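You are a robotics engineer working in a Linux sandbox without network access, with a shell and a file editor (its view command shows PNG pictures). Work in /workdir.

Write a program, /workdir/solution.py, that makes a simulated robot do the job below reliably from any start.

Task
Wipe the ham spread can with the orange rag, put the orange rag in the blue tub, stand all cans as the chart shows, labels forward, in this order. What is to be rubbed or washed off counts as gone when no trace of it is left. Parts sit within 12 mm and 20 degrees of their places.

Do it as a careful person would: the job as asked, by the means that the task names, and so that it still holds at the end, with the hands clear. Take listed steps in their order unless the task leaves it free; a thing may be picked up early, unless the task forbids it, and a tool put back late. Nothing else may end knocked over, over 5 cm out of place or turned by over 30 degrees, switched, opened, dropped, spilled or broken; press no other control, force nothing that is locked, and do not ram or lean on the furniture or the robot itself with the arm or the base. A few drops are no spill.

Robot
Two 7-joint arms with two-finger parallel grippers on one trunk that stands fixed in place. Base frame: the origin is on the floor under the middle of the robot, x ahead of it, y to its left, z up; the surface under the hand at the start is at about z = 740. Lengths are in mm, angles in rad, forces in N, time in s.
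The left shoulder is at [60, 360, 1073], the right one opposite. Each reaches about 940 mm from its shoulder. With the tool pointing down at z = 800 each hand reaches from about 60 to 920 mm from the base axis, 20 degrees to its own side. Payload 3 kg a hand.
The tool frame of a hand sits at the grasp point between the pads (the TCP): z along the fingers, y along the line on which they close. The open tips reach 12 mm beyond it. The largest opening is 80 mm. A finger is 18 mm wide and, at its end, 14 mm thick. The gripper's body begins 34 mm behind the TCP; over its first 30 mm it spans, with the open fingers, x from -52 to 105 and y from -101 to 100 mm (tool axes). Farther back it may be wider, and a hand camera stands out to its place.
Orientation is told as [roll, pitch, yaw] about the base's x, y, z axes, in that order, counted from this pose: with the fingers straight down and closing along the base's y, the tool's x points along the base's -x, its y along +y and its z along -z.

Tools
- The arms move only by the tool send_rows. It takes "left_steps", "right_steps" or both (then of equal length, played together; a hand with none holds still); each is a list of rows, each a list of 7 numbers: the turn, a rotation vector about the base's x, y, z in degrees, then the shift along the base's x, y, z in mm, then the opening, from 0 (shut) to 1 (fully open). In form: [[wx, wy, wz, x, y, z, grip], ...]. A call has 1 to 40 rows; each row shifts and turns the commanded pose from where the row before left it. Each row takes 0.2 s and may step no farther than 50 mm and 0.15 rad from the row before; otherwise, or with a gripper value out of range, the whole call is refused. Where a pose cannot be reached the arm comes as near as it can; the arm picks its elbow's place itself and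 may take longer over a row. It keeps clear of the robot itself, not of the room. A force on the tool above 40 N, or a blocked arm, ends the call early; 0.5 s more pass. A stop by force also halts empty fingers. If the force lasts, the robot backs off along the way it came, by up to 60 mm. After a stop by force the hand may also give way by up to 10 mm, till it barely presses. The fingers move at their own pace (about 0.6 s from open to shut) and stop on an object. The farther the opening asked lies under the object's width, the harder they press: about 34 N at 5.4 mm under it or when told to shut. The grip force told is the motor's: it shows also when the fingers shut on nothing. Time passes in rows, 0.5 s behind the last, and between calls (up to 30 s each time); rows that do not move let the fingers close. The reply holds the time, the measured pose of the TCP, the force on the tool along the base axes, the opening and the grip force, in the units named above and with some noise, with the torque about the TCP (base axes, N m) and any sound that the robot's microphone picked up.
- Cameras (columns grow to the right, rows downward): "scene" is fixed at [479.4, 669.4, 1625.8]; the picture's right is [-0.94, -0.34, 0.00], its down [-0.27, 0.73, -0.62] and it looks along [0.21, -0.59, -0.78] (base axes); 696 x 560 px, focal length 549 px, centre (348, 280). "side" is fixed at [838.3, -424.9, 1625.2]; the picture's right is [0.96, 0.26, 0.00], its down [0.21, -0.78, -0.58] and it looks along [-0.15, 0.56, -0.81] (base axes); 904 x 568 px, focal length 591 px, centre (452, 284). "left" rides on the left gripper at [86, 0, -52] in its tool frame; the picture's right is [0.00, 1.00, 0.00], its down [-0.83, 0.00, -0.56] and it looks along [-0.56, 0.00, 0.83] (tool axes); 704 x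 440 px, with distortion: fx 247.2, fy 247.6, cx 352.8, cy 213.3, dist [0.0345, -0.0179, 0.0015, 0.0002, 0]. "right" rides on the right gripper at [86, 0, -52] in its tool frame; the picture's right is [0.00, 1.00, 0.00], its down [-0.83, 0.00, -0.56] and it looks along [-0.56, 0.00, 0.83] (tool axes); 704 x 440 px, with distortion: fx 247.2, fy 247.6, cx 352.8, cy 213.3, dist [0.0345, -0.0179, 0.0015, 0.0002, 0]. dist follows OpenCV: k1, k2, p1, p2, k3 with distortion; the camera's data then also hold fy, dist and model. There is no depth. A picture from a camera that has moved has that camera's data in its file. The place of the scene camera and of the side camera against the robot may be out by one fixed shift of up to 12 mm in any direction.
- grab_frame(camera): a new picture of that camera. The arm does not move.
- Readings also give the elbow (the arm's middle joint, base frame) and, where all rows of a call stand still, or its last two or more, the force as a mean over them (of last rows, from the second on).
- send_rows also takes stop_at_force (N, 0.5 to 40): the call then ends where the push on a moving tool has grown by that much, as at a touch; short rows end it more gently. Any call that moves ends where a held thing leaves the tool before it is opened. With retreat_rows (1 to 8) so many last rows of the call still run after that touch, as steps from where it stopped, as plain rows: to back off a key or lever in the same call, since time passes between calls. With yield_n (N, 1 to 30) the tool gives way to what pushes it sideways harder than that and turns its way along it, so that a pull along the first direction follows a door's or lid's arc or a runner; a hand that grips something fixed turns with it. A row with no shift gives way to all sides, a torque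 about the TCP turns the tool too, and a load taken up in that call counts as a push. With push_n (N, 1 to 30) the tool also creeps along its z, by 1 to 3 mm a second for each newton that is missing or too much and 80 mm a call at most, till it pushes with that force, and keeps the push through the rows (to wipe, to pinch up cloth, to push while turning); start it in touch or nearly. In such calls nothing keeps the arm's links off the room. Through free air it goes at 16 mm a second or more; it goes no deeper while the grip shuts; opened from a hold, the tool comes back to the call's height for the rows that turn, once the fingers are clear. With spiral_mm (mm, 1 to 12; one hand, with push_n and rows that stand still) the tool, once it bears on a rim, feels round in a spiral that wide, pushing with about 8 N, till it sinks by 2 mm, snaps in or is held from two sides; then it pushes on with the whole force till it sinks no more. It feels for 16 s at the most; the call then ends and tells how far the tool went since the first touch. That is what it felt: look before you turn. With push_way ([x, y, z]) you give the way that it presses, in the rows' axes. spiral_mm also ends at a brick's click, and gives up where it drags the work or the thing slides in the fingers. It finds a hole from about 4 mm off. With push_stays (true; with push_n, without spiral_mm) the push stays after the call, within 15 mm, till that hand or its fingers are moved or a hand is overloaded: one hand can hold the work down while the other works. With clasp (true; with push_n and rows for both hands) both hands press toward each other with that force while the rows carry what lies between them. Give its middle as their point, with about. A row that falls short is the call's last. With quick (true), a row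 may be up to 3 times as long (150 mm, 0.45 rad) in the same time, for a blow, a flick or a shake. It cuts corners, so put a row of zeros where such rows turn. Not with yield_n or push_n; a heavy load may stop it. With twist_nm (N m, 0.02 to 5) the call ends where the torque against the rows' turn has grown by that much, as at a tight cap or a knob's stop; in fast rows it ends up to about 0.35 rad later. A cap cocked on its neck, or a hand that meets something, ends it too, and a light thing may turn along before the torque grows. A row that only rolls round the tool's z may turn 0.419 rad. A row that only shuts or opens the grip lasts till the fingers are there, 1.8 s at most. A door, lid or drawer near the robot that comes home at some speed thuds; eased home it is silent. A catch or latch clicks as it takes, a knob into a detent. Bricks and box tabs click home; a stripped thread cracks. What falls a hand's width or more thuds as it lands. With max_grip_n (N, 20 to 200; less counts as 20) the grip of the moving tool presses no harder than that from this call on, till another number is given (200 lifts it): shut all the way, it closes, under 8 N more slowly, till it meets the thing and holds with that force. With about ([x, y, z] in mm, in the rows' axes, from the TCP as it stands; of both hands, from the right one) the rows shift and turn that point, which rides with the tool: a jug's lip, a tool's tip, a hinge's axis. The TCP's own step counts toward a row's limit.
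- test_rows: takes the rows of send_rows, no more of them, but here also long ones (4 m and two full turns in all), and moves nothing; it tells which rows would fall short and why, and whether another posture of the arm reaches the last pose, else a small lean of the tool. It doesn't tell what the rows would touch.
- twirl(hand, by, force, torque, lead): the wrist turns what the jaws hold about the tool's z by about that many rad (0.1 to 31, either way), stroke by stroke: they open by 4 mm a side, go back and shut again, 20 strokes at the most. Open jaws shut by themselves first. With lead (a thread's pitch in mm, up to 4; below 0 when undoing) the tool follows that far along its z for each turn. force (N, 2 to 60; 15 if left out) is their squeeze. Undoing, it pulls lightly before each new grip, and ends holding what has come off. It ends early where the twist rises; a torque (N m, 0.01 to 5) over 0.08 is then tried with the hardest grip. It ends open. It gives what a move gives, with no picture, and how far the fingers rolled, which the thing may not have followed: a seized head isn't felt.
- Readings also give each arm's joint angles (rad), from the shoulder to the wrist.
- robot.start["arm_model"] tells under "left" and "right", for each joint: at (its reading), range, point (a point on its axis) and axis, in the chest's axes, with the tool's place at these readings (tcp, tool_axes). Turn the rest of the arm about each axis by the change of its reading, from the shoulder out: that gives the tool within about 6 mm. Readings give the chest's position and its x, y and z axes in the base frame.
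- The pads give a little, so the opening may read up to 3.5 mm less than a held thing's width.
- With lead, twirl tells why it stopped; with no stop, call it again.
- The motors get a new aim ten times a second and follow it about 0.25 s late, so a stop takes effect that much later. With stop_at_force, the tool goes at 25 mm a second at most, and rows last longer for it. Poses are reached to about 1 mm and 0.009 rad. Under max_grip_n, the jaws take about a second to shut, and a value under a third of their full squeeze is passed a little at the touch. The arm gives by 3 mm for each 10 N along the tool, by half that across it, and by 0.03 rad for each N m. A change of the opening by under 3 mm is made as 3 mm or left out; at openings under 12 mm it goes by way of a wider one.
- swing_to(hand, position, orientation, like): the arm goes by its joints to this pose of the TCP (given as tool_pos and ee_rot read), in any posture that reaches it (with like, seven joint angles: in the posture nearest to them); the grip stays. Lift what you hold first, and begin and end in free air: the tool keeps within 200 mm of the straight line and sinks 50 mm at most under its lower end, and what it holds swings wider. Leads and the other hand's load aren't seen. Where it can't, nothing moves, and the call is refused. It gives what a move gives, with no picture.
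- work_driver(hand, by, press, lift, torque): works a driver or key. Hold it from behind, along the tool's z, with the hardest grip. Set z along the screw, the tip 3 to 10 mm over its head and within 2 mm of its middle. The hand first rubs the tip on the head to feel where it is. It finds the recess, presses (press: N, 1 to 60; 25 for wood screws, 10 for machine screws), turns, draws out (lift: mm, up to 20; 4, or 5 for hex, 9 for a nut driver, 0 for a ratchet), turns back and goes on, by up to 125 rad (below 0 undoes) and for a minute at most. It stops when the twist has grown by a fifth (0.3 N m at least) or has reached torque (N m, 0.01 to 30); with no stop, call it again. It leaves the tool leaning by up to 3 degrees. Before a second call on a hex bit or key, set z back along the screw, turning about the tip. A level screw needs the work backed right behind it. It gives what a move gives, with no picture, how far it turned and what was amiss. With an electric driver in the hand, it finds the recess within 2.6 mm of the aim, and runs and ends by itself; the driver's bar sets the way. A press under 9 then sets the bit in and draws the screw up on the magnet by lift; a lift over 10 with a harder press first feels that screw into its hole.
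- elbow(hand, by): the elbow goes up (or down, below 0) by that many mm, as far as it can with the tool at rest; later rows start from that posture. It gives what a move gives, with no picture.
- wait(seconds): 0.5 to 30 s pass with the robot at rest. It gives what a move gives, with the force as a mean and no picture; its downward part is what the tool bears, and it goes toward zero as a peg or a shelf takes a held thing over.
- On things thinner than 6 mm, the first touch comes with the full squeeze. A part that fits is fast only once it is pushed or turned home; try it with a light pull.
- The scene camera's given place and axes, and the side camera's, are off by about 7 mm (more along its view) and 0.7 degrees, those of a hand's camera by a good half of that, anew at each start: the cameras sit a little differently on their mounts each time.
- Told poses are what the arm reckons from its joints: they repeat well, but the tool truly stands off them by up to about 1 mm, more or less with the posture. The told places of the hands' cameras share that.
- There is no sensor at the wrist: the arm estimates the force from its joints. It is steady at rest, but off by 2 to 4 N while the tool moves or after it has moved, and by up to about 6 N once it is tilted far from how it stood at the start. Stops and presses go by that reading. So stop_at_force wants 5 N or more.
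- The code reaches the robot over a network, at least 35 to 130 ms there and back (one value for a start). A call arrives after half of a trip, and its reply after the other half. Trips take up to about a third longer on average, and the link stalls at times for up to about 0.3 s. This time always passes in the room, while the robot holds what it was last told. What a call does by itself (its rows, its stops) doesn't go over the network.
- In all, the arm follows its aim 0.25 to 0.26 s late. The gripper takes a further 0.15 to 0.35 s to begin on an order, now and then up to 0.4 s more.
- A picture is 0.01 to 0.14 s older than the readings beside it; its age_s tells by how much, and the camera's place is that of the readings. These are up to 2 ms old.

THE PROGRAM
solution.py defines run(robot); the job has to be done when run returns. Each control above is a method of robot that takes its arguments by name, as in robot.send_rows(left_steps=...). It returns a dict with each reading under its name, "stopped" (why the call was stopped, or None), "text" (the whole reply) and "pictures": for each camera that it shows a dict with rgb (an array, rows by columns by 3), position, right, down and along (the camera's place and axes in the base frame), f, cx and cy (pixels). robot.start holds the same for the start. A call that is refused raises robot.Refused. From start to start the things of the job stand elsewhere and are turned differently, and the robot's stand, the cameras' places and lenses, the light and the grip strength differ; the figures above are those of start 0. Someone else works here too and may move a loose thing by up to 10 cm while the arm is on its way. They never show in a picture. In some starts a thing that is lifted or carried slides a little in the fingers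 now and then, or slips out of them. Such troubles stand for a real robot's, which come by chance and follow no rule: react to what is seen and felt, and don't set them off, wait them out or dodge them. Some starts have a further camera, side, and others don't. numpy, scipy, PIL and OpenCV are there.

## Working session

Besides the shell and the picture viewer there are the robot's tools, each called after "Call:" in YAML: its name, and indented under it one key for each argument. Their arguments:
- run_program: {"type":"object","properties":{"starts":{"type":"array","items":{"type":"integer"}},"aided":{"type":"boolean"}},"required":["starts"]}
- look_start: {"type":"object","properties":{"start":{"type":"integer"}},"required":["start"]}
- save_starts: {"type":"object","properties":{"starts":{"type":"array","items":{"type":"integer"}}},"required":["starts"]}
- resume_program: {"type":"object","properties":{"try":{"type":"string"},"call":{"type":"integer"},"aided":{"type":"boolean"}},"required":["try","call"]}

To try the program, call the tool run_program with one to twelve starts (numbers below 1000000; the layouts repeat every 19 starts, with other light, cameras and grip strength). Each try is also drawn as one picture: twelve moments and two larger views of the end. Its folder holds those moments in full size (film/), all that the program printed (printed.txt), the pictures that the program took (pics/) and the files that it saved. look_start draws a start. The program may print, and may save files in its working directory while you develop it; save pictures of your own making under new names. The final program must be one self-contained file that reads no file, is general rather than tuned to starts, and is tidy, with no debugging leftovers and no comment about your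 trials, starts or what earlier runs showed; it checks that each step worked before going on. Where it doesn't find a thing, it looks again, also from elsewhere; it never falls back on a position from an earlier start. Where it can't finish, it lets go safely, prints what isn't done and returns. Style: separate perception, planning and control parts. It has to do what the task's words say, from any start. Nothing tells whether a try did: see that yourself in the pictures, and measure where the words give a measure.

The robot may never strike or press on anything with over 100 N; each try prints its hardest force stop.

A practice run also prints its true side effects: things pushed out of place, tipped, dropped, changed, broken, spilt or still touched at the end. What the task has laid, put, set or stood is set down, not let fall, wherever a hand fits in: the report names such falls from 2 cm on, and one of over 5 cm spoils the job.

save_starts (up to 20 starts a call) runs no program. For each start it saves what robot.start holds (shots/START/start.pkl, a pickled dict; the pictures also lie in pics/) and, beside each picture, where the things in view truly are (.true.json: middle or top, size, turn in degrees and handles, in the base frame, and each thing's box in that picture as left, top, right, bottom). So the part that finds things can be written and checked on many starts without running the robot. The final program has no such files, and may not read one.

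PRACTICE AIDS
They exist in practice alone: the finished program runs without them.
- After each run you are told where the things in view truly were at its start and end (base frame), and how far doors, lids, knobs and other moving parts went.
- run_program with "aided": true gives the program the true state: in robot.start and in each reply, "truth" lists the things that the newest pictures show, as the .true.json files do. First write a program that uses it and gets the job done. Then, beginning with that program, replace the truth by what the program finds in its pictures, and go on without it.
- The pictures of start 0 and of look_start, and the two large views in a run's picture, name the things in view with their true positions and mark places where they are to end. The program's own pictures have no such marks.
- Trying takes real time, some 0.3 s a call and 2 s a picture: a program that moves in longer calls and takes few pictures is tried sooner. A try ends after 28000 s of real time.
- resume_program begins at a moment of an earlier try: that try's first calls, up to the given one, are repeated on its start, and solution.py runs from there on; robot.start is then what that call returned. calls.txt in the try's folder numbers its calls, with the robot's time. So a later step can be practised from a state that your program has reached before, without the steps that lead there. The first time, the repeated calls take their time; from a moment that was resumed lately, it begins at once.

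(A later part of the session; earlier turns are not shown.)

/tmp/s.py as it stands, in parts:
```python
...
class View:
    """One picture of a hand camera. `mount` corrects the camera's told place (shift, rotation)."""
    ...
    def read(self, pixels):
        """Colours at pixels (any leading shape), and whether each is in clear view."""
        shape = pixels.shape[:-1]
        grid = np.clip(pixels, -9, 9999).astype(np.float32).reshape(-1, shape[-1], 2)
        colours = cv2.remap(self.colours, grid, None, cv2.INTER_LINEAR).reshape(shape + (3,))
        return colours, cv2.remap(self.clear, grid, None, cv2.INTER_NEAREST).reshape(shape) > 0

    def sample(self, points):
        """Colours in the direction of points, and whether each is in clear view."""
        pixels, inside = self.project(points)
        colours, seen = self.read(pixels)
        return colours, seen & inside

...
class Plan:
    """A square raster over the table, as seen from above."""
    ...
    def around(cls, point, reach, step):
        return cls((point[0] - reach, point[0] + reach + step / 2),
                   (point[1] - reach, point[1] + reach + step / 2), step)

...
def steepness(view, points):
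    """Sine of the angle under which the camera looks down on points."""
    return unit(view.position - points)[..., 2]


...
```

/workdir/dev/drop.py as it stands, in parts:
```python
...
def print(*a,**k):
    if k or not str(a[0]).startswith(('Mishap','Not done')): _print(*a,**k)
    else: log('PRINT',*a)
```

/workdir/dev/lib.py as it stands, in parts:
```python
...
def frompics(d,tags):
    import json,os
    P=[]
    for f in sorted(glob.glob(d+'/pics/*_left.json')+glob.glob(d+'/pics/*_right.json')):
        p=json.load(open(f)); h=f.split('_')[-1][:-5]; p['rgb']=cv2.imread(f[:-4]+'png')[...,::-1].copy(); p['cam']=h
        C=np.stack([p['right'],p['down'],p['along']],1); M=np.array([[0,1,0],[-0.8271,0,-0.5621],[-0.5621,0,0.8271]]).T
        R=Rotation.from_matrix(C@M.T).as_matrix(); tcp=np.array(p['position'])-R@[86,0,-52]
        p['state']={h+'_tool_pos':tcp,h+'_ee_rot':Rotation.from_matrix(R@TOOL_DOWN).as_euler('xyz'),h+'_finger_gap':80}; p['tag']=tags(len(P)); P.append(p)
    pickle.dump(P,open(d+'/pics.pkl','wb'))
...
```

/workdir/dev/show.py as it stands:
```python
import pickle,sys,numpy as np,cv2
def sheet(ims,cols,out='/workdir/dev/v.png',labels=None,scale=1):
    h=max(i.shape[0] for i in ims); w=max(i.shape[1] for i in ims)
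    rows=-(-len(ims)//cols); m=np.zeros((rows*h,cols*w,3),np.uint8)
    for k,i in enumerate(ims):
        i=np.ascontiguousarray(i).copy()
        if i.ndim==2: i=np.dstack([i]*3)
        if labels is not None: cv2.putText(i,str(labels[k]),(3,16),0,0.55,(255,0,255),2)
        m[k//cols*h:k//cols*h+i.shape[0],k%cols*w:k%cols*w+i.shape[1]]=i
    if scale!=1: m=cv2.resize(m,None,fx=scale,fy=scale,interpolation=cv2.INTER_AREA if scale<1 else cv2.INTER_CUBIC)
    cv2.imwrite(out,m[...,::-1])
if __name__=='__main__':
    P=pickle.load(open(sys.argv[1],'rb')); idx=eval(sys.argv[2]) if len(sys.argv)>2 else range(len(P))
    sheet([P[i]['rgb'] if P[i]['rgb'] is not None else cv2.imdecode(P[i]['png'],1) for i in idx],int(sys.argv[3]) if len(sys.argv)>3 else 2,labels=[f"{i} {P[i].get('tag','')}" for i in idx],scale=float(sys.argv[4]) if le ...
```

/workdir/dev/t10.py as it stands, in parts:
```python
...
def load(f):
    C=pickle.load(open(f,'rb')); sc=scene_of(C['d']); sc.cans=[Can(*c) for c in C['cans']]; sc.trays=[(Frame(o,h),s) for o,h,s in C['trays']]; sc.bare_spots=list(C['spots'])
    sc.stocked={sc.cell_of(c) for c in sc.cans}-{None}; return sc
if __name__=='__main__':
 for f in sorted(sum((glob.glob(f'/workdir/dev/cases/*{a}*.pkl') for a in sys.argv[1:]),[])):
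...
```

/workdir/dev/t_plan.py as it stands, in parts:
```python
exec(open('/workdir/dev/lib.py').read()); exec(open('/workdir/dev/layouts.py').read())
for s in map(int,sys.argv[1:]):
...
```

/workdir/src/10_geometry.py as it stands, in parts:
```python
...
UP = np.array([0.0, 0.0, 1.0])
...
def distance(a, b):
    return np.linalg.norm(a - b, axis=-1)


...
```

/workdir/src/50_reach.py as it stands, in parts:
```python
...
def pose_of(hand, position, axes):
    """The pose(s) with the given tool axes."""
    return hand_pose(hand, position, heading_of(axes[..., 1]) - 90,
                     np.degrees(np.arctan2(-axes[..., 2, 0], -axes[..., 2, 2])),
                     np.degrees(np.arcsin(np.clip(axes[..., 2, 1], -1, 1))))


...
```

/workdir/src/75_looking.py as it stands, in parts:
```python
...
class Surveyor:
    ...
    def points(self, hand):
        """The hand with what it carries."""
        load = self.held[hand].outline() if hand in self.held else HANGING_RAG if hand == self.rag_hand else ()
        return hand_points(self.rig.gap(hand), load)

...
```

Call:
run_program:
  starts: [212,213,214,215,216,217,218,219,220,221,222,223]

```text
start 212: the program ran to its end; ended at 674 s after 365 calls; force stops 0; side effects: none; picture: runs/016_start212/film.png
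truly, at the start (base frame, mm): ham spread can middle [778.0, -328.0, 788.0], turned -56.0 degrees; orange rag middle [616.0, 46.0, 750.0], its own corners [[631.0, 150.0, 749.0], [685.0, 56.0, 743.0], [574.0, -51.0, 754.0], [675.0, 6.0, 752.0]], 54% lying open; rag tub top [603.0, -128.0, 744.0], turned -90.0 degrees; cream corn can middle [849.0, 306.0, 788.0], turned 20.0 degrees; tomato paste can middle [766.0, 306.0, 788.0], turned -160.0 degrees; herring can middle [683.0, 306.0, 788.0], turned -55.0 degrees; herring can middle [849.0, 222.0, 788.0], turned -135.0 degrees; coconut cream can middle [766.0, 222.0, 788.0], turned -75.0 degrees; chicken loaf can middle [683.0, 222.0, 788.0], turned -110.0 degrees; coconut cream can middle [856.0, -300.0, 788.0], turned -61.0 degrees; cream corn can middle [700.0, -355.0, 788.0], turned -131.0 degrees; tomato paste can middle [884.0, -380.0, 788.0], turned 79.0 degrees; herring can middle [806.0, -407.0, 788.0], turned 9.0 degrees; tomato paste can middle [728.0, -435.0, 788.0], turned -106.0 degrees; left delivery tray middle [766.0, 264.0, 751.0], turned -90.0 degrees; blue tub middle [603.0, -128.0, 760.0], turned -90.0 degrees
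truly, at the end (base frame, mm): ham spread can middle [721.0, -152.0, 806.0], turned -94.0 degrees; orange rag middle [606.0, -127.0, 760.0], its own corners [[593.0, -117.0, 747.0], [607.0, -68.0, 754.0], [645.0, -102.0, 753.0], [636.0, -70.0, 769.0]], 30% lying open; rag tub top [603.0, -128.0, 744.0], turned -90.0 degrees; cream corn can middle [865.0, 77.0, 850.0], turned -94.0 degrees; tomato paste can middle [737.0, 85.0, 806.0], turned -93.0 degrees; herring can middle [796.0, 2.0, 828.0], turned -94.0 degrees; herring can middle [790.0, -77.0, 828.0], turned -94.0 degrees; coconut cream can middle [854.0, -82.0, 850.0], turned -93.0 degrees; chicken loaf can middle [803.0, 81.0, 828.0], turned -94.0 degrees; coconut cream can middle [849.0, -161.0, 850.0], turned -94.0 degrees; cream corn can middle [859.0, -2.0, 850.0], turned -93.0 degrees; tomato paste can middle [732.0, 6.0, 806.0], turned -93.0 degrees; herring can middle [784.0, -156.0, 828.0], turned -94.0 degrees; tomato paste can middle [726.0, -74.0, 806.0], turned -93.0 degrees

start 213: the program ran to its end; ended at 642 s after 336 calls; force stops 0; side effects: none; picture: runs/016_start213/film.png
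truly, at the start (base frame, mm): ham spread can middle [779.0, -247.0, 788.0], turned -102.0 degrees; orange rag middle [617.0, 94.0, 751.0], its own corners [[618.0, 198.0, 749.0], [684.0, 112.0, 743.0], [606.0, 12.0, 780.0], [679.0, 61.0, 755.0]], 51% lying open; rag tub top [630.0, -64.0, 744.0], turned -86.0 degrees; cream corn can middle [864.0, 358.0, 788.0], turned 21.0 degrees; tomato paste can middle [781.0, 356.0, 788.0], turned -159.0 degrees; herring can middle [698.0, 354.0, 788.0], turned -54.0 degrees; herring can middle [866.0, 274.0, 788.0], turned -134.0 degrees; coconut cream can middle [783.0, 272.0, 788.0], turned -74.0 degrees; chicken loaf can middle [700.0, 270.0, 788.0], turned -109.0 degrees; coconut cream can middle [853.0, -284.0, 788.0], turned -107.0 degrees; cream corn can middle [705.0, -209.0, 788.0], turned -177.0 degrees; tomato paste can middle [816.0, -359.0, 788.0], turned 33.0 degrees; herring can middle [742.0, -322.0, 788.0], turned -37.0 degrees; tomato paste can middle [667.0, -284.0, 788.0], turned -152.0 degrees; blue tub middle [630.0, -64.0, 760.0], turned -86.0 degrees
truly, at the end (base frame, mm): ham spread can middle [747.0, -89.0, 806.0], turned -87.0 degrees; orange rag middle [624.0, -69.0, 760.0], its own corners [[580.0, -28.0, 749.0], [635.0, -3.0, 757.0], [613.0, -67.0, 747.0], [667.0, -23.0, 747.0]], 31% lying open; rag tub top [626.0, -64.0, 744.0], turned -86.0 degrees; cream corn can middle [859.0, 155.0, 850.0], turned -86.0 degrees; tomato paste can middle [731.0, 147.0, 806.0], turned -86.0 degrees; herring can middle [800.0, 72.0, 828.0], turned -86.0 degrees; herring can middle [805.0, -8.0, 828.0], turned -87.0 degrees; coconut cream can middle [870.0, -4.0, 850.0], turned -86.0 degrees; chicken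 loaf can middle [796.0, 152.0, 828.0], turned -86.0 degrees; coconut cream can middle [874.0, -82.0, 850.0], turned -86.0 degrees; cream corn can middle [864.0, 76.0, 850.0], turned -86.0 degrees; tomato paste can middle [736.0, 69.0, 806.0], turned -86.0 degrees; herring can middle [810.0, -86.0, 828.0], turned -88.0 degrees; tomato paste can middle [741.0, -10.0, 806.0], turned -85.0 degrees

start 214: the program ran to its end; ended at 707 s after 384 calls; force stops 0; side effects: none; picture: runs/016_start214/film.png
truly, at the start (base frame, mm): ham spread can middle [732.0, -69.0, 788.0], turned -68.0 degrees; orange rag middle [571.0, 214.0, 751.0], its own corners [[556.0, 316.0, 749.0], [635.0, 241.0, 743.0], [573.0, 132.0, 780.0], [638.0, 190.0, 755.0]], 51% lying open; rag tub top [609.0, 60.0, 744.0], turned -78.0 degrees; cream corn can middle [653.0, 523.0, 788.0], turned 41.0 degrees; tomato paste can middle [575.0, 494.0, 788.0], turned -139.0 degrees; herring can middle [498.0, 465.0, 788.0], turned -34.0 degrees; herring can middle [682.0, 445.0, 788.0], turned -114.0 degrees; coconut cream can middle [605.0, 415.0, 788.0], turned -54.0 degrees; chicken loaf can middle [527.0, 386.0, 788.0], turned -89.0 degrees; coconut cream can middle [814.0, -60.0, 788.0], turned -73.0 degrees; cream corn can middle [650.0, -79.0, 788.0], turned -143.0 degrees; tomato paste can middle [824.0, -143.0, 788.0], turned 67.0 degrees; herring can middle [742.0, -153.0, 788.0], turned -3.0 degrees; tomato paste can middle [660.0, -163.0, 788.0], turned -118.0 degrees; left delivery tray middle [590.0, 455.0, 751.0], turned -69.0 degrees; blue tub middle [609.0, 60.0, 760.0], turned -78.0 degrees
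truly, at the end (base frame, mm): ham spread can middle [727.0, 51.0, 806.0], turned -77.0 degrees; orange rag middle [605.0, 53.0, 761.0], its own corners [[582.0, 98.0, 747.0], [626.0, 120.0, 747.0], [576.0, 17.0, 751.0], [641.0, 101.0, 747.0]], 36% lying open; rag tub top [605.0, 60.0, 744.0], turned -78.0 degrees; cream corn can middle [819.0, 234.0, 850.0], turned -78.0 degrees; tomato paste can middle [676.0, 284.0, 806.0], turned -77.0 degrees; herring can middle [756.0, 220.0, 828.0], turned -78.0 degrees; herring can middle [772.0, 143.0, 828.0], turned -78.0 degrees; coconut cream can middle [835.0, 157.0, 850.0], turned -78.0 degrees; chicken loaf can middle [739.0, 298.0, 828.0], turned -78.0 degrees; coconut cream can middle [852.0, 79.0, 850.0], turned -78.0 degrees; cream corn can middle [801.0, 312.0, 850.0], turned -77.0 degrees; tomato paste can middle [694.0, 208.0, 806.0], turned -77.0 degrees; herring can middle [791.0, 66.0, 828.0], turned -78.0 degrees; tomato paste can middle [710.0, 129.0, 806.0], turned -77.0 degrees; left delivery tray middle [590.0, 455.0, 751.0], turned -69.0 degrees
Mishap: stopped in row 5 (right hand): the held thing left the tool; the commanded pose is now the measured one

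start 215: the program ran to its end; ended at 841 s after 464 calls; force stops 0; side effects: none; picture: runs/016_start215/film.png
truly, at the start (base frame, mm): ham spread can middle [723.0, -220.0, 788.0], turned -74.0 degrees; orange rag middle [601.0, 117.0, 749.0], its own corners [[601.0, 222.0, 749.0], [668.0, 137.0, 743.0], [572.0, 11.0, 746.0], [665.0, 86.0, 751.0]], 54% lying open; rag tub top [609.0, -77.0, 744.0], turned -95.0 degrees; cream corn can middle [826.0, 461.0, 788.0], turned 40.0 degrees; tomato paste can middle [748.0, 432.0, 788.0], turned -140.0 degrees; herring can middle [670.0, 403.0, 788.0], turned -35.0 degrees; herring can middle [855.0, 382.0, 788.0], turned -115.0 degrees; coconut cream can middle [777.0, 353.0, 788.0], turned -55.0 degrees; chicken loaf can middle [699.0, 324.0, 788.0], turned -90.0 degrees; coconut cream can middle [806.0, -218.0, 788.0], turned -79.0 degrees; cream corn can middle [640.0, -222.0, 788.0], turned -149.0 degrees; tomato paste can middle [808.0, -302.0, 788.0], turned 61.0 degrees; herring can middle [725.0, -304.0, 788.0], turned -9.0 degrees; tomato paste can middle [642.0, -306.0, 788.0], turned -124.0 degrees; right delivery tray middle [724.0, -262.0, 751.0], turned -89.0 degrees; blue tub middle [609.0, -77.0, 760.0], turned -95.0 degrees
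truly, at the end (base frame, mm): ham spread can middle [731.0, -64.0, 806.0], turned -85.0 degrees; orange rag middle [607.0, -81.0, 762.0], its own corners [[564.0, -89.0, 765.0], [617.0, -30.0, 747.0], [653.0, -87.0, 747.0], [641.0, -18.0, 747.0]], 32% lying open; rag tub top [609.0, -77.0, 744.0], turned -95.0 degrees; cream corn can middle [848.0, 104.0, 850.0], turned -85.0 degrees; tomato paste can middle [715.0, 173.0, 806.0], turned -85.0 degrees; herring can middle [784.0, 99.0, 828.0], turned -86.0 degrees; herring can middle [789.0, 19.0, 828.0], turned -86.0 degrees; coconut cream can middle [854.0, 25.0, 850.0], turned -86.0 degrees; chicken loaf can middle [779.0, 178.0, 828.0], turned -87.0 degrees; coconut cream can middle [860.0, -54.0, 850.0], turned -86.0 degrees; cream corn can middle [843.0, 183.0, 850.0], turned -85.0 degrees; tomato paste can middle [721.0, 94.0, 806.0], turned -86.0 degrees; herring can middle [796.0, -59.0, 828.0], turned -86.0 degrees; tomato paste can middle [726.0, 14.0, 806.0], turned -85.0 degrees; left delivery tray middle [763.0, 392.0, 751.0], turned -70.0 degrees; right delivery tray middle [724.0, -262.0, 751.0], turned -89.0 degrees
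Mishap: stopped in row 5 (left hand): the held thing left the tool; the commanded pose is now the measured one
Mishap: stopped in row 7 (left hand): the held thing left the tool; the commanded pose is now the measured one
Mishap: stopped in row 5 (left hand): the held thing left the tool; the commanded pose is now the measured one

start 216: the program ran to its end; ended at 647 s after 336 calls; force stops 0; side effects: none; picture: runs/016_start216/film.png
truly, at the start (base frame, mm): ham spread can middle [712.0, -258.0, 788.0], turned -72.0 degrees; orange rag middle [617.0, 83.0, 749.0], its own corners [[622.0, 187.0, 749.0], [685.0, 99.0, 743.0], [583.0, -22.0, 746.0], [679.0, 48.0, 751.0]], 54% lying open; rag tub top [624.0, -109.0, 744.0], turned -95.0 degrees; cream corn can middle [807.0, 388.0, 788.0], turned 35.0 degrees; tomato paste can middle [727.0, 366.0, 788.0], turned -145.0 degrees; herring can middle [647.0, 345.0, 788.0], turned -40.0 degrees; herring can middle [829.0, 306.0, 788.0], turned -120.0 degrees; coconut cream can middle [748.0, 285.0, 788.0], turned -60.0 degrees; chicken loaf can middle [668.0, 264.0, 788.0], turned -95.0 degrees; coconut cream can middle [794.0, -253.0, 788.0], turned -77.0 degrees; cream corn can middle [629.0, -263.0, 788.0], turned -147.0 degrees; tomato paste can middle [799.0, -337.0, 788.0], turned 63.0 degrees; herring can middle [717.0, -342.0, 788.0], turned -7.0 degrees; tomato paste can middle [634.0, -347.0, 788.0], turned -122.0 degrees; left delivery tray middle [738.0, 326.0, 751.0], turned -75.0 degrees; blue tub middle [624.0, -109.0, 760.0], turned -95.0 degrees
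truly, at the end (base frame, mm): ham spread can middle [741.0, -106.0, 806.0], turned -89.0 degrees; orange rag middle [624.0, -113.0, 760.0], its own corners [[610.0, -98.0, 747.0], [619.0, -44.0, 747.0], [612.0, -158.0, 751.0], [665.0, -56.0, 750.0]], 34% lying open; rag tub top [623.0, -109.0, 744.0], turned -95.0 degrees; cream corn can middle [865.0, 58.0, 850.0], turned -87.0 degrees; tomato paste can middle [733.0, 132.0, 806.0], turned -87.0 degrees; herring can middle [801.0, 55.0, 828.0], turned -89.0 degrees; herring can middle [802.0, -23.0, 828.0], turned -90.0 degrees; coconut cream can middle [866.0, -23.0, 850.0], turned -88.0 degrees; chicken loaf can middle [797.0, 134.0, 828.0], turned -89.0 degrees; coconut cream can middle [869.0, -104.0, 850.0], turned -88.0 degrees; cream corn can middle [863.0, 140.0, 850.0], turned -88.0 degrees; tomato paste can middle [736.0, 53.0, 806.0], turned -88.0 degrees; herring can middle [803.0, -103.0, 828.0], turned -89.0 degrees; tomato paste can middle [738.0, -26.0, 806.0], turned -88.0 degrees; right delivery tray middle [714.0, -300.0, 751.0], turned -87.0 degrees; left delivery tray middle [738.0, 326.0, 751.0], turned -75.0 degrees

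start 217: the program ran to its end; ended at 606 s after 321 calls; force stops 0; side effects: none; picture: runs/016_start217/film.png
truly, at the start (base frame, mm): ham spread can middle [748.0, -221.0, 788.0], turned -81.0 degrees; orange rag middle [607.0, 108.0, 751.0], its own corners [[610.0, 212.0, 749.0], [674.0, 125.0, 743.0], [591.0, 21.0, 774.0], [669.0, 74.0, 754.0]], 52% lying open; rag tub top [604.0, -56.0, 744.0], turned -84.0 degrees; cream corn can middle [865.0, 370.0, 788.0], turned 15.0 degrees; tomato paste can middle [782.0, 378.0, 788.0], turned -165.0 degrees; herring can middle [699.0, 386.0, 788.0], turned -60.0 degrees; herring can middle [857.0, 287.0, 788.0], turned -140.0 degrees; coconut cream can middle [774.0, 295.0, 788.0], turned -80.0 degrees; chicken loaf can middle [691.0, 303.0, 788.0], turned -115.0 degrees; coconut cream can middle [830.0, -229.0, 788.0], turned -86.0 degrees; cream corn can middle [665.0, -212.0, 788.0], turned -156.0 degrees; tomato paste can middle [822.0, -313.0, 788.0], turned 54.0 degrees; herring can middle [739.0, -304.0, 788.0], turned -16.0 degrees; tomato paste can middle [656.0, -296.0, 788.0], turned -131.0 degrees
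truly, at the end (base frame, mm): ham spread can middle [733.0, -78.0, 806.0], turned -88.0 degrees; orange rag middle [603.0, -61.0, 760.0], its own corners [[551.0, -20.0, 752.0], [613.0, 7.0, 750.0], [600.0, -83.0, 747.0], [630.0, -9.0, 747.0]], 35% lying open; rag tub top [599.0, -56.0, 744.0], turned -83.0 degrees; cream corn can middle [850.0, 165.0, 850.0], turned -87.0 degrees; tomato paste can middle [723.0, 160.0, 806.0], turned -87.0 degrees; herring can middle [791.0, 83.0, 828.0], turned -87.0 degrees; herring can middle [794.0, 4.0, 828.0], turned -88.0 degrees; coconut cream can middle [858.0, 7.0, 850.0], turned -88.0 degrees; chicken loaf can middle [787.0, 162.0, 828.0], turned -88.0 degrees; coconut cream can middle [860.0, -72.0, 850.0], turned -88.0 degrees; cream corn can middle [854.0, 86.0, 850.0], turned -87.0 degrees; tomato paste can middle [727.0, 80.0, 806.0], turned -88.0 degrees; herring can middle [797.0, -75.0, 828.0], turned -89.0 degrees; tomato paste can middle [730.0, 1.0, 806.0], turned -87.0 degrees

start 218: the program ran to its end; ended at 785 s after 422 calls; force stops 0; side effects: none; picture: runs/016_start218/film.png
truly, at the start (base frame, mm): ham spread can middle [656.0, -232.0, 788.0], turned -73.0 degrees; orange rag middle [603.0, 68.0, 751.0], its own corners [[612.0, 171.0, 749.0], [671.0, 80.0, 743.0], [586.0, -13.0, 780.0], [662.0, 29.0, 755.0]], 51% lying open; rag tub top [603.0, -91.0, 744.0], turned -91.0 degrees; cream corn can middle [860.0, 308.0, 788.0], turned 24.0 degrees; tomato paste can middle [778.0, 302.0, 788.0], turned -156.0 degrees; herring can middle [695.0, 296.0, 788.0], turned -51.0 degrees; herring can middle [866.0, 224.0, 788.0], turned -131.0 degrees; coconut cream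 can middle [784.0, 218.0, 788.0], turned -71.0 degrees; chicken loaf can middle [701.0, 212.0, 788.0], turned -106.0 degrees; coconut cream can middle [739.0, -230.0, 788.0], turned -78.0 degrees; cream corn can middle [573.0, -234.0, 788.0], turned -148.0 degrees; tomato paste can middle [741.0, -314.0, 788.0], turned 62.0 degrees; herring can middle [658.0, -316.0, 788.0], turned -8.0 degrees; tomato paste can middle [576.0, -318.0, 788.0], turned -123.0 degrees; right delivery tray middle [657.0, -274.0, 751.0], turned -88.0 degrees; blue tub middle [603.0, -91.0, 760.0], turned -91.0 degrees
truly, at the end (base frame, mm): ham spread can middle [717.0, -127.0, 806.0], turned -91.0 degrees; orange rag middle [595.0, -84.0, 761.0], its own corners [[630.0, -25.0, 761.0], [634.0, -64.0, 747.0], [592.0, -94.0, 747.0], [645.0, -121.0, 752.0]], 35% lying open; rag tub top [601.0, -91.0, 744.0], turned -91.0 degrees; cream corn can middle [848.0, 30.0, 850.0], turned -90.0 degrees; tomato paste can middle [721.0, 112.0, 806.0], turned -91.0 degrees; herring can middle [783.0, 31.0, 828.0], turned -92.0 degrees; herring can middle [782.0, -49.0, 828.0], turned -92.0 degrees; coconut cream can middle [846.0, -50.0, 850.0], turned -91.0 degrees; chicken loaf can middle [785.0, 112.0, 828.0], turned -92.0 degrees; coconut cream can middle [845.0, -130.0, 850.0], turned -90.0 degrees; cream corn can middle [849.0, 109.0, 850.0], turned -90.0 degrees; tomato paste can middle [718.0, -48.0, 806.0], turned -91.0 degrees; herring can middle [781.0, -128.0, 828.0], turned -91.0 degrees; tomato paste can middle [720.0, 31.0, 806.0], turned -90.0 degrees; right delivery tray middle [658.0, -274.0, 751.0], turned -88.0 degrees
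Mishap: stopped in row 5 (left hand): the held thing left the tool; the commanded pose is now the measured one

start 219: the program ran to its end; ended at 675 s after 371 calls; force stops 0; side effects: none; picture: runs/016_start219/film.png
truly, at the start (base frame, mm): ham spread can middle [775.0, -242.0, 788.0], turned -89.0 degrees; orange rag middle [596.0, 105.0, 750.0], its own corners [[599.0, 209.0, 749.0], [664.0, 122.0, 743.0], [574.0, 12.0, 766.0], [658.0, 71.0, 753.0]], 53% lying open; rag tub top [603.0, -66.0, 744.0], turned -89.0 degrees; cream corn can middle [808.0, 427.0, 788.0], turned 40.0 degrees; tomato paste can middle [730.0, 398.0, 788.0], turned -140.0 degrees; herring can middle [652.0, 370.0, 788.0], turned -35.0 degrees; herring can middle [836.0, 348.0, 788.0], turned -115.0 degrees; coconut cream can middle [758.0, 319.0, 788.0], turned -55.0 degrees; chicken loaf can middle [680.0, 291.0, 788.0], turned -90.0 degrees; coconut cream can middle [855.0, -262.0, 788.0], turned -94.0 degrees; cream corn can middle [694.0, -221.0, 788.0], turned -164.0 degrees; tomato paste can middle [834.0, -344.0, 788.0], turned 46.0 degrees; herring can middle [754.0, -323.0, 788.0], turned -24.0 degrees; tomato paste can middle [673.0, -302.0, 788.0], turned -139.0 degrees; blue tub middle [603.0, -66.0, 760.0], turned -89.0 degrees; right delivery tray middle [764.0, -282.0, 751.0], turned -104.0 degrees
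truly, at the end (base frame, mm): ham spread can middle [723.0, -82.0, 806.0], turned -88.0 degrees; orange rag middle [609.0, -62.0, 761.0], its own corners [[562.0, -63.0, 747.0], [611.0, -16.0, 747.0], [639.0, -37.0, 747.0], [638.0, 1.0, 751.0]], 31% lying open; rag tub top [606.0, -66.0, 744.0], turned -89.0 degrees; cream corn can middle [841.0, 162.0, 850.0], turned -87.0 degrees; tomato paste can middle [712.0, 156.0, 806.0], turned -86.0 degrees; herring can middle [779.0, 79.0, 828.0], turned -87.0 degrees; herring can middle [783.0, 0.0, 828.0], turned -87.0 degrees; coconut cream can middle [847.0, 3.0, 850.0], turned -88.0 degrees; chicken loaf can middle [776.0, 158.0, 828.0], turned -87.0 degrees; coconut cream can middle [850.0, -77.0, 850.0], turned -87.0 degrees; cream corn can middle [845.0, 85.0, 850.0], turned -86.0 degrees; tomato paste can middle [715.0, 78.0, 806.0], turned -87.0 degrees; herring can middle [787.0, -78.0, 828.0], turned -88.0 degrees; tomato paste can middle [719.0, -3.0, 806.0], turned -87.0 degrees; left delivery tray middle [744.0, 359.0, 751.0], turned -70.0 degrees
Mishap: stopped in row 6 (right hand): the held thing left the tool; the commanded pose is now the measured one

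start 220: the program ran to its end; ended at 723 s after 401 calls; force stops 0; side effects: none; picture: runs/016_start220/film.png
truly, at the start (base frame, mm): ham spread can middle [702.0, -466.0, 788.0], turned -94.0 degrees; orange rag middle [612.0, -85.0, 750.0], its own corners [[644.0, 14.0, 749.0], [682.0, -87.0, 743.0], [561.0, -169.0, 762.0], [663.0, -135.0, 752.0]], 53% lying open; rag tub top [585.0, -253.0, 744.0], turned -100.0 degrees; cream corn can middle [862.0, 113.0, 788.0], turned 3.0 degrees; tomato paste can middle [783.0, 137.0, 788.0], turned -177.0 degrees; herring can middle [704.0, 162.0, 788.0], turned -72.0 degrees; herring can middle [837.0, 32.0, 788.0], turned -152.0 degrees; coconut cream can middle [758.0, 57.0, 788.0], turned -92.0 degrees; chicken loaf can middle [679.0, 82.0, 788.0], turned -127.0 degrees; coconut cream can middle [781.0, -492.0, 788.0], turned -99.0 degrees; cream corn can middle [623.0, -439.0, 788.0], turned -169.0 degrees; tomato paste can middle [754.0, -572.0, 788.0], turned 41.0 degrees; herring can middle [675.0, -545.0, 788.0], turned -29.0 degrees; tomato paste can middle [597.0, -519.0, 788.0], turned -144.0 degrees; blue tub middle [585.0, -253.0, 760.0], turned -100.0 degrees; right delivery tray middle [689.0, -505.0, 751.0], turned -109.0 degrees
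truly, at the end (base frame, mm): ham spread can middle [683.0, -298.0, 806.0], turned -103.0 degrees; orange rag middle [587.0, -255.0, 761.0], its own corners [[572.0, -247.0, 747.0], [594.0, -195.0, 750.0], [628.0, -236.0, 750.0], [626.0, -201.0, 758.0]], 31% lying open; rag tub top [585.0, -253.0, 744.0], turned -100.0 degrees; cream corn can middle [862.0, -97.0, 850.0], turned -103.0 degrees; tomato paste can middle [719.0, -144.0, 806.0], turned -103.0 degrees; herring can middle [782.0, -159.0, 828.0], turned -104.0 degrees; herring can middle [764.0, -236.0, 828.0], turned -104.0 degrees; coconut cream can middle [826.0, -251.0, 850.0], turned -103.0 degrees; chicken loaf can middle [801.0, -82.0, 828.0], turned -104.0 degrees; coconut cream can middle [807.0, -329.0, 850.0], turned -104.0 degrees; cream corn can middle [843.0, -174.0, 850.0], turned -103.0 degrees; tomato paste can middle [701.0, -221.0, 806.0], turned -103.0 degrees; herring can middle [745.0, -314.0, 828.0], turned -103.0 degrees; tomato paste can middle [737.0, -68.0, 806.0], turned -103.0 degrees; blue tub middle [585.0, -253.0, 760.0], turned -100.0 degrees; right delivery tray middle [689.0, -506.0, 751.0], turned -109.0 degrees
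Mishap: stopped in row 5 (right hand): the held thing left the tool; the commanded pose is now the measured one

start 221: the program ran to its end; ended at 780 s after 402 calls; force stops 0; side effects: none; picture: runs/016_start221/film.png
truly, at the start (base frame, mm): ham spread can middle [805.0, -241.0, 788.0], turned -92.0 degrees; orange rag middle [600.0, 104.0, 751.0], its own corners [[602.0, 207.0, 749.0], [667.0, 121.0, 743.0], [588.0, 23.0, 780.0], [662.0, 70.0, 755.0]], 51% lying open; rag tub top [611.0, -54.0, 744.0], turned -87.0 degrees; cream corn can middle [758.0, 430.0, 788.0], turned 46.0 degrees; tomato paste can middle [684.0, 393.0, 788.0], turned -134.0 degrees; herring can middle [610.0, 356.0, 788.0], turned -29.0 degrees; herring can middle [796.0, 354.0, 788.0], turned -109.0 degrees; coconut cream can middle [721.0, 318.0, 788.0], turned -49.0 degrees; chicken loaf can middle [647.0, 281.0, 788.0], turned -84.0 degrees; coconut cream can middle [884.0, -266.0, 788.0], turned -97.0 degrees; cream corn can middle [726.0, -216.0, 788.0], turned -167.0 degrees; tomato paste can middle [859.0, -346.0, 788.0], turned 43.0 degrees; herring can middle [780.0, -321.0, 788.0], turned -27.0 degrees; tomato paste can middle [701.0, -296.0, 788.0], turned -142.0 degrees; left delivery tray middle [703.0, 355.0, 751.0], turned -64.0 degrees; blue tub middle [611.0, -54.0, 760.0], turned -87.0 degrees
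truly, at the end (base frame, mm): ham spread can middle [727.0, -82.0, 806.0], turned -88.0 degrees; orange rag middle [606.0, -61.0, 759.0], its own corners [[561.0, -18.0, 751.0], [614.0, 9.0, 756.0], [578.0, -101.0, 749.0], [649.0, -9.0, 748.0]], 34% lying open; rag tub top [607.0, -55.0, 744.0], turned -87.0 degrees; cream corn can middle [843.0, 161.0, 850.0], turned -87.0 degrees; tomato paste can middle [716.0, 156.0, 806.0], turned -87.0 degrees; herring can middle [784.0, 79.0, 828.0], turned -87.0 degrees; herring can middle [787.0, 0.0, 828.0], turned -86.0 degrees; coconut cream can middle [851.0, 2.0, 850.0], turned -85.0 degrees; chicken loaf can middle [780.0, 159.0, 828.0], turned -88.0 degrees; coconut cream can middle [856.0, -78.0, 850.0], turned -87.0 degrees; cream corn can middle [847.0, 82.0, 850.0], turned -86.0 degrees; tomato paste can middle [719.0, 76.0, 806.0], turned -87.0 degrees; herring can middle [791.0, -79.0, 828.0], turned -87.0 degrees; tomato paste can middle [724.0, -4.0, 806.0], turned -86.0 degrees; left delivery tray middle [703.0, 355.0, 751.0], turned -64.0 degrees
Mishap: stopped in row 6 (left hand): the held thing left the tool; the commanded pose is now the measured one

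start 222: the program ran to its end; ended at 697 s after 371 calls; force stops 0; side effects: none; picture: runs/016_start222/film.png
truly, at the start (base frame, mm): ham spread can middle [709.0, -183.0, 788.0], turned -75.0 degrees; orange rag middle [592.0, 118.0, 751.0], its own corners [[590.0, 221.0, 749.0], [659.0, 137.0, 743.0], [584.0, 36.0, 780.0], [655.0, 85.0, 755.0]], 51% lying open; rag tub top [609.0, -40.0, 744.0], turned -85.0 degrees; cream corn can middle [863.0, 400.0, 788.0], turned 6.0 degrees; tomato paste can middle [783.0, 420.0, 788.0], turned -174.0 degrees; herring can middle [702.0, 440.0, 788.0], turned -69.0 degrees; herring can middle [843.0, 319.0, 788.0], turned -149.0 degrees; coconut cream can middle [763.0, 338.0, 788.0], turned -89.0 degrees; chicken loaf can middle [682.0, 358.0, 788.0], turned -124.0 degrees; coconut cream can middle [792.0, -183.0, 788.0], turned -80.0 degrees; cream corn can middle [626.0, -184.0, 788.0], turned -150.0 degrees; tomato paste can middle [792.0, -267.0, 788.0], turned 60.0 degrees; herring can middle [709.0, -267.0, 788.0], turned -10.0 degrees; tomato paste can middle [626.0, -268.0, 788.0], turned -125.0 degrees; blue tub middle [609.0, -40.0, 760.0], turned -85.0 degrees; left delivery tray middle [773.0, 379.0, 751.0], turned -104.0 degrees
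truly, at the end (base frame, mm): ham spread can middle [726.0, -64.0, 806.0], turned -84.0 degrees; orange rag middle [625.0, -40.0, 761.0], its own corners [[569.0, -69.0, 756.0], [616.0, 19.0, 747.0], [613.0, -110.0, 747.0], [645.0, 26.0, 747.0]], 35% lying open; rag tub top [611.0, -41.0, 744.0], turned -85.0 degrees; cream corn can middle [839.0, 105.0, 850.0], turned -85.0 degrees; tomato paste can middle [704.0, 172.0, 806.0], turned -84.0 degrees; herring can middle [776.0, 100.0, 828.0], turned -85.0 degrees; herring can middle [782.0, 19.0, 828.0], turned -85.0 degrees; coconut cream can middle [847.0, 26.0, 850.0], turned -85.0 degrees; chicken loaf can middle [769.0, 178.0, 828.0], turned -86.0 degrees; coconut cream can middle [854.0, -53.0, 850.0], turned -84.0 degrees; cream corn can middle [832.0, 184.0, 850.0], turned -84.0 degrees; tomato paste can middle [711.0, 95.0, 806.0], turned -84.0 degrees; herring can middle [790.0, -58.0, 828.0], turned -85.0 degrees; tomato paste can middle [720.0, 15.0, 806.0], turned -84.0 degrees
Mishap: stopped in row 6 (left hand): the held thing left the tool; the commanded pose is now the measured one

start 223: the program ran to its end; ended at 804 s after 437 calls; force stops 0; side effects: none; picture: runs/016_start223/film.png
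truly, at the start (base frame, mm): ham spread can middle [706.0, -396.0, 788.0], turned -87.0 degrees; orange rag middle [618.0, -39.0, 750.0], its own corners [[646.0, 61.0, 749.0], [688.0, -38.0, 743.0], [565.0, -131.0, 754.0], [671.0, -87.0, 752.0]], 54% lying open; rag tub top [593.0, -215.0, 744.0], turned -100.0 degrees; cream corn can middle [927.0, 214.0, 788.0], turned 14.0 degrees; tomato paste can middle [844.0, 223.0, 788.0], turned -166.0 degrees; herring can middle [762.0, 231.0, 788.0], turned -61.0 degrees; herring can middle [918.0, 130.0, 788.0], turned -141.0 degrees; coconut cream can middle [835.0, 139.0, 788.0], turned -81.0 degrees; chicken loaf can middle [753.0, 148.0, 788.0], turned -116.0 degrees; coconut cream can middle [787.0, -414.0, 788.0], turned -92.0 degrees; cream corn can middle [625.0, -378.0, 788.0], turned -162.0 degrees; tomato paste can middle [769.0, -496.0, 788.0], turned 48.0 degrees; herring can middle [688.0, -478.0, 788.0], turned -22.0 degrees; tomato paste can middle [607.0, -460.0, 788.0], turned -137.0 degrees; blue tub middle [593.0, -215.0, 760.0], turned -100.0 degrees; right delivery tray middle [697.0, -437.0, 751.0], turned -102.0 degrees
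truly, at the end (base frame, mm): ham spread can middle [698.0, -251.0, 806.0], turned -101.0 degrees; orange rag middle [589.0, -217.0, 762.0], its own corners [[547.0, -223.0, 765.0], [623.0, -182.0, 748.0], [635.0, -230.0, 748.0], [626.0, -153.0, 747.0]], 32% lying open; rag tub top [593.0, -215.0, 744.0], turned -100.0 degrees; cream corn can middle [869.0, -41.0, 850.0], turned -101.0 degrees; tomato paste can middle [743.0, -16.0, 806.0], turned -100.0 degrees; herring can middle [776.0, -185.0, 828.0], turned -101.0 degrees; herring can middle [791.0, -106.0, 828.0], turned -101.0 degrees; coconut cream can middle [839.0, -197.0, 850.0], turned -101.0 degrees; chicken loaf can middle [806.0, -30.0, 828.0], turned -102.0 degrees; coconut cream can middle [824.0, -274.0, 850.0], turned -101.0 degrees; cream corn can middle [853.0, -119.0, 850.0], turned -101.0 degrees; tomato paste can middle [713.0, -172.0, 806.0], turned -101.0 degrees; herring can middle [761.0, -262.0, 828.0], turned -101.0 degrees; tomato paste can middle [730.0, -92.0, 806.0], turned -99.0 degrees; blue tub middle [593.0, -215.0, 760.0], turned -100.0 degrees; right delivery tray middle [697.0, -437.0, 751.0], turned -102.0 degrees
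Mishap: stopped in row 4 (right hand): the held thing left the tool; the commanded pose is now the measured one
```

```bash
cd /workdir && head -5 runs/016_start214/calls.txt | cut -c1-220 && grep -B4 -A2 -n "left the tool" runs/016_start214/calls.txt | cut -c1-200; ls runs/016_start214/pics | head -8; ls runs/016_start214/pics | wc -l; cat runs/016_start214/pics/$(ls runs/016_start214/pics | grep json | tail -1) | head -c 900
```

```text
1 2.8 s send_rows
2 4.1 s send_rows
3 4.2 s grab_frame
4 6.3 s send_rows
5 6.4 s grab_frame
000_left.json
000_left.png
000_right.json
000_right.png
000_scene.json
000_scene.png
000_side.json
000_side.png
258
{"position": [647.7, -19.8, 988.3], "right": [-0.6069, 0.7948, -0.0001], "down": [0.5204, 0.3975, 0.7557], "along": [0.6007, 0.4586, -0.6549], "f": 247.2, "cx": 352.8, "cy": 213.3, "fy": 247.6, "dist": [0.0345, -0.0179, 0.0015, 0.0002, 0], "model": "radial", "age_s": 0.108}
```

View /workdir/runs/016_start215/film.png

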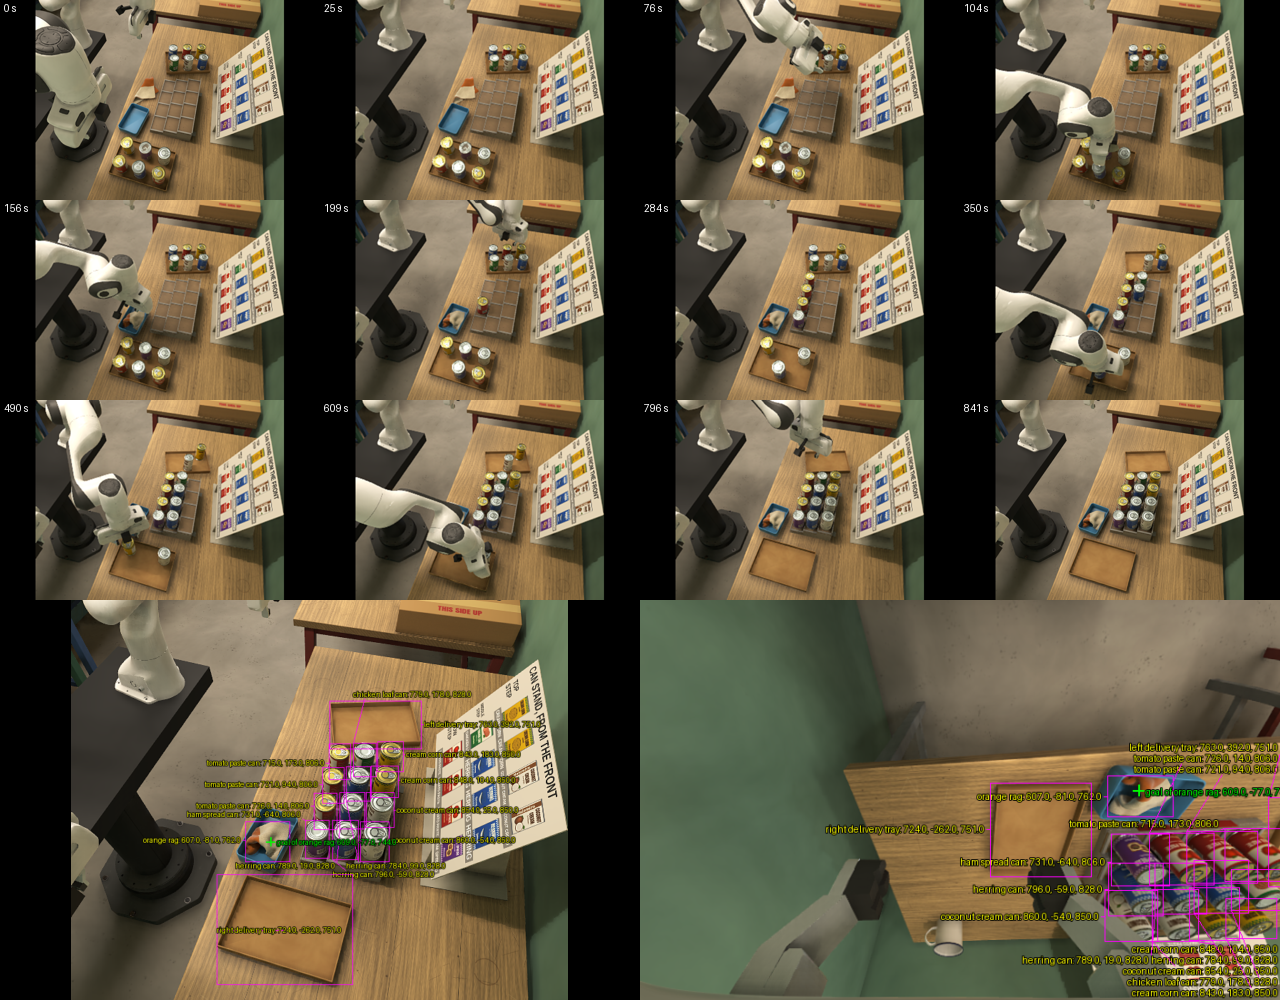

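```bash
cd /workdir && export OMP_NUM_THREADS=1 && cat > dev/audit.py <<'E'
# audit of tidy runs from the harness's own pictures: lid before / after, rag in the tub, pictures before each slip
exec(open('/workdir/dev/lib.py').read())
import json,os,re
def pics(d):
    out=[]
    for f in sorted(glob.glob(d+'/pics/*_left.json')+glob.glob(d+'/pics/*_right.json'),key=lambda f:int(os.path.basename(f).split('_')[0])):
        if os.path.basename(f).startswith('000'): continue
        p=json.load(open(f)); h=f.split('_')[-1][:-5]; p['file']=f[:-4]+'png'; p['cam']=h
        C=np.stack([p['right'],p['down'],p['along']],1); M=np.array([[0,1,0],[-0.8271,0,-0.5621],[-0.5621,0,0.8271]]).T
        R=Rotation.from_matrix(C@M.T).as_matrix(); p['tcp']=np.array(p['position'])-R@[86,0,-52]; p['R']=R; out.append(p)
    calls=[l.split() for l in open(d+'/calls.txt')]; g=[c for c in calls if c[3]=='grab_frame']
    for p,c in zip(out,g): p['t']=float(c[1]); p['call']=int(c[0])
    return out
def view(p,m=None):
    p=dict(p,rgb=cv2.imread(p['file'])[...,::-1].copy()); return View(p,p['cam'],(p['tcp'],p['R']),40,np.zeros(6) if m is None else m)
def crop(p,pt,r=48,n=150):
    v=view(p); pl=Plan.around(pt,r,2*r/(n-1)); return np.ascontiguousarray(v.sample(pl.points(pt[2]))[0][::-1,::-1]).astype(np.uint8)[:n,:n]
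if __name__=='__main__':
    rows=[]
    for a in sys.argv[1:]:
        d,x,y,tx,ty=a.split(':'); d=glob.glob(f'/workdir/runs/*_start{d}'); d=sorted(d)[-1]; P=pics(d); lid=np.array([float(x),float(y),831.]); tub=np.array([float(tx),float(ty),775.])
        near=[i for i,p in enumerate(P[:45]) if distance(p['tcp'],lid+UP*55)<14 and abs(p['tcp'][2]-887)<3]
        k=near[-1] if near else min(range(45),key=lambda i:distance(P[i]['tcp'],lid+UP*55))
        def good(p):
            v=view(p); return v.sample(Plan.around(lid,30,6).points(831))[1].all()*steepness(v,lid)/distance(v.position,lid)
        b=max(range(14),key=lambda i:good(P[i]))
        t=[crop(P[b],lid),crop(P[k],lid),crop(P[k-1],tub,100)]
        cv2.putText(t[0],d.split('start')[-1],(2,14),0,0.5,(255,255,0),1); rows.append(np.hstack(t))
    rows+=[np.zeros_like(rows[0])]*(-len(rows)%3)
    cv2.imwrite('/workdir/dev/v.png',np.vstack([np.hstack(rows[i:i+3]) for i in range(0,len(rows),3)])[...,::-1])
E
python3 dev/audit.py 212:778:-328:603:-128 213:779:-247:626:-64 214:732:-69:605:60 215:723:-220:609:-77 216:712:-258:623:-109 217:748:-221:599:-56 218:656:-232:601:-91 219:775:-242:606:-66 220:702:-466:585:-253 221:805:-241:607:-55 222:709:-183:611:-41 223:706:-396:593:-215
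```

```text
(no output)
```

View /workdir/dev/v.png

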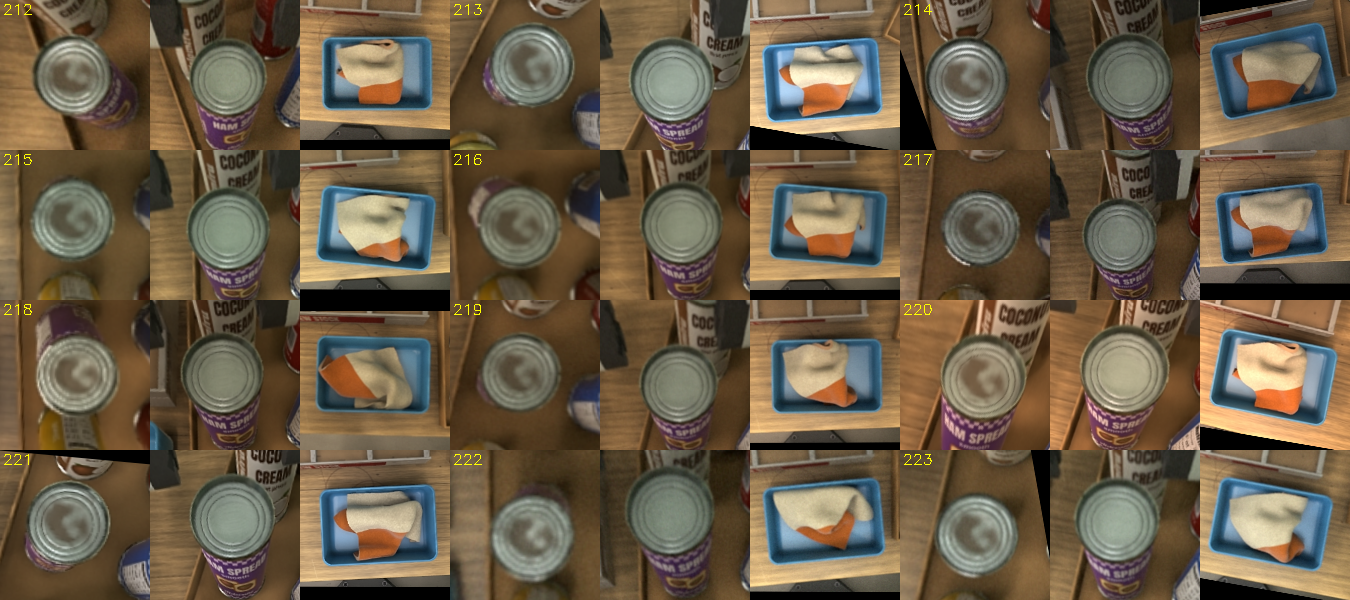

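```bash
cd /workdir && export OMP_NUM_THREADS=1 && cat > dev/slips.py <<'E'
exec(open('/workdir/dev/audit.py').read().split("if __name__")[0])
tiles=[]
for d in sys.argv[1:]:
    P=pics(d); calls=[l.split() for l in open(d+'/calls.txt')]
    hi=[p['tcp'][2]>940 and (i and P[i]['call']-P[i-1]['call']<=4) for i,p in enumerate(P)]
    i=22
    while i<len(P)-22:
        if P[i]['tcp'][2]>940 and all(P[j]['tcp'][2]>940 for j in range(i,i+12)):
            p=P[i-1]; q=pose_of(p['cam'],p['tcp'],p['R'])
            print(d[-3:],'t',p['t'],p['cam'],p['tcp'].round(),f'yaw {q.yaw:.0f} tilt {q.tilt:.0f}',[f'{c[1]}' for c in calls[p['call']:p['call']+4]])
            tiles.append(cv2.resize(cv2.imread(p['file']),None,fx=.4,fy=.4,interpolation=cv2.INTER_AREA))
            while P[i]['tcp'][2]>940: i+=1
        i+=1
tiles+=[tiles[0]*0]*(-len(tiles)%5)
cv2.imwrite('/workdir/dev/v.png',np.vstack([np.hstack(tiles[i:i+5]) for i in range(0,len(tiles),5)]))
E
python3 dev/slips.py runs/015_start2{00,02,06,10} runs/016_start*
```

```text
200 t 501.7 left [602. 111. 808.] yaw -35 tilt 12 ['503.5', '504.2', '505.6', '508.5']
202 t 530.7 right [608. 111. 911.] yaw 40 tilt 0 ['532.2', '535.4', '536.2', '537.6']
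206 t 474.4 left [744. 416. 813.] yaw -5 tilt 12 ['476.1', '476.8', '478.2', '481.1']
206 t 618.6 right [ 833. -117.  812.] yaw 80 tilt 37 ['620.5', '621.2', '622.6', '626.5']
210 t 539.9 right [ 890. -177.  817.] yaw 30 tilt 45 ['541.5', '542.3', '543.6', '547.2']
214 t 420.9 right [ 742. -154.  812.] yaw 125 tilt 22 ['422.5', '423.2', '424.6', '429.5']
215 t 410.4 left [ 641. -221.  812.] yaw -55 tilt 12 ['412.2', '412.9', '414.3', '418.7']
215 t 495.3 left [ 647. -222.  812.] yaw -50 tilt 12 ['497.2', '497.9', '499.3', '503.7']
215 t 647.1 left [824. 461. 817.] yaw 85 tilt 12 ['648.8', '649.5', '650.9', '654.9']
218 t 522.6 left [ 575. -235.  813.] yaw -75 tilt 12 ['524.2', '524.9', '526.3', '530.5']
219 t 198.6 right [ 775. -242.  812.] yaw 40 tilt 0 ['200.3', '201.1', '202.4', '205.4']
220 t 195.2 right [ 702. -466.  812.] yaw 35 tilt 0 ['196.8', '197.5', '198.9', '202.1']
221 t 607.4 left [609. 112. 809.] yaw -35 tilt 12 ['609.5', '610.3', '611.8', '614.6']
222 t 522.0 left [764. 338. 818.] yaw -45 tilt 22 ['523.8', '524.6', '526.0', '529.3']
223 t 194.2 right [ 707. -396.  813.] yaw 40 tilt 0 ['195.7', '196.5', '197.9', '201.5']
```

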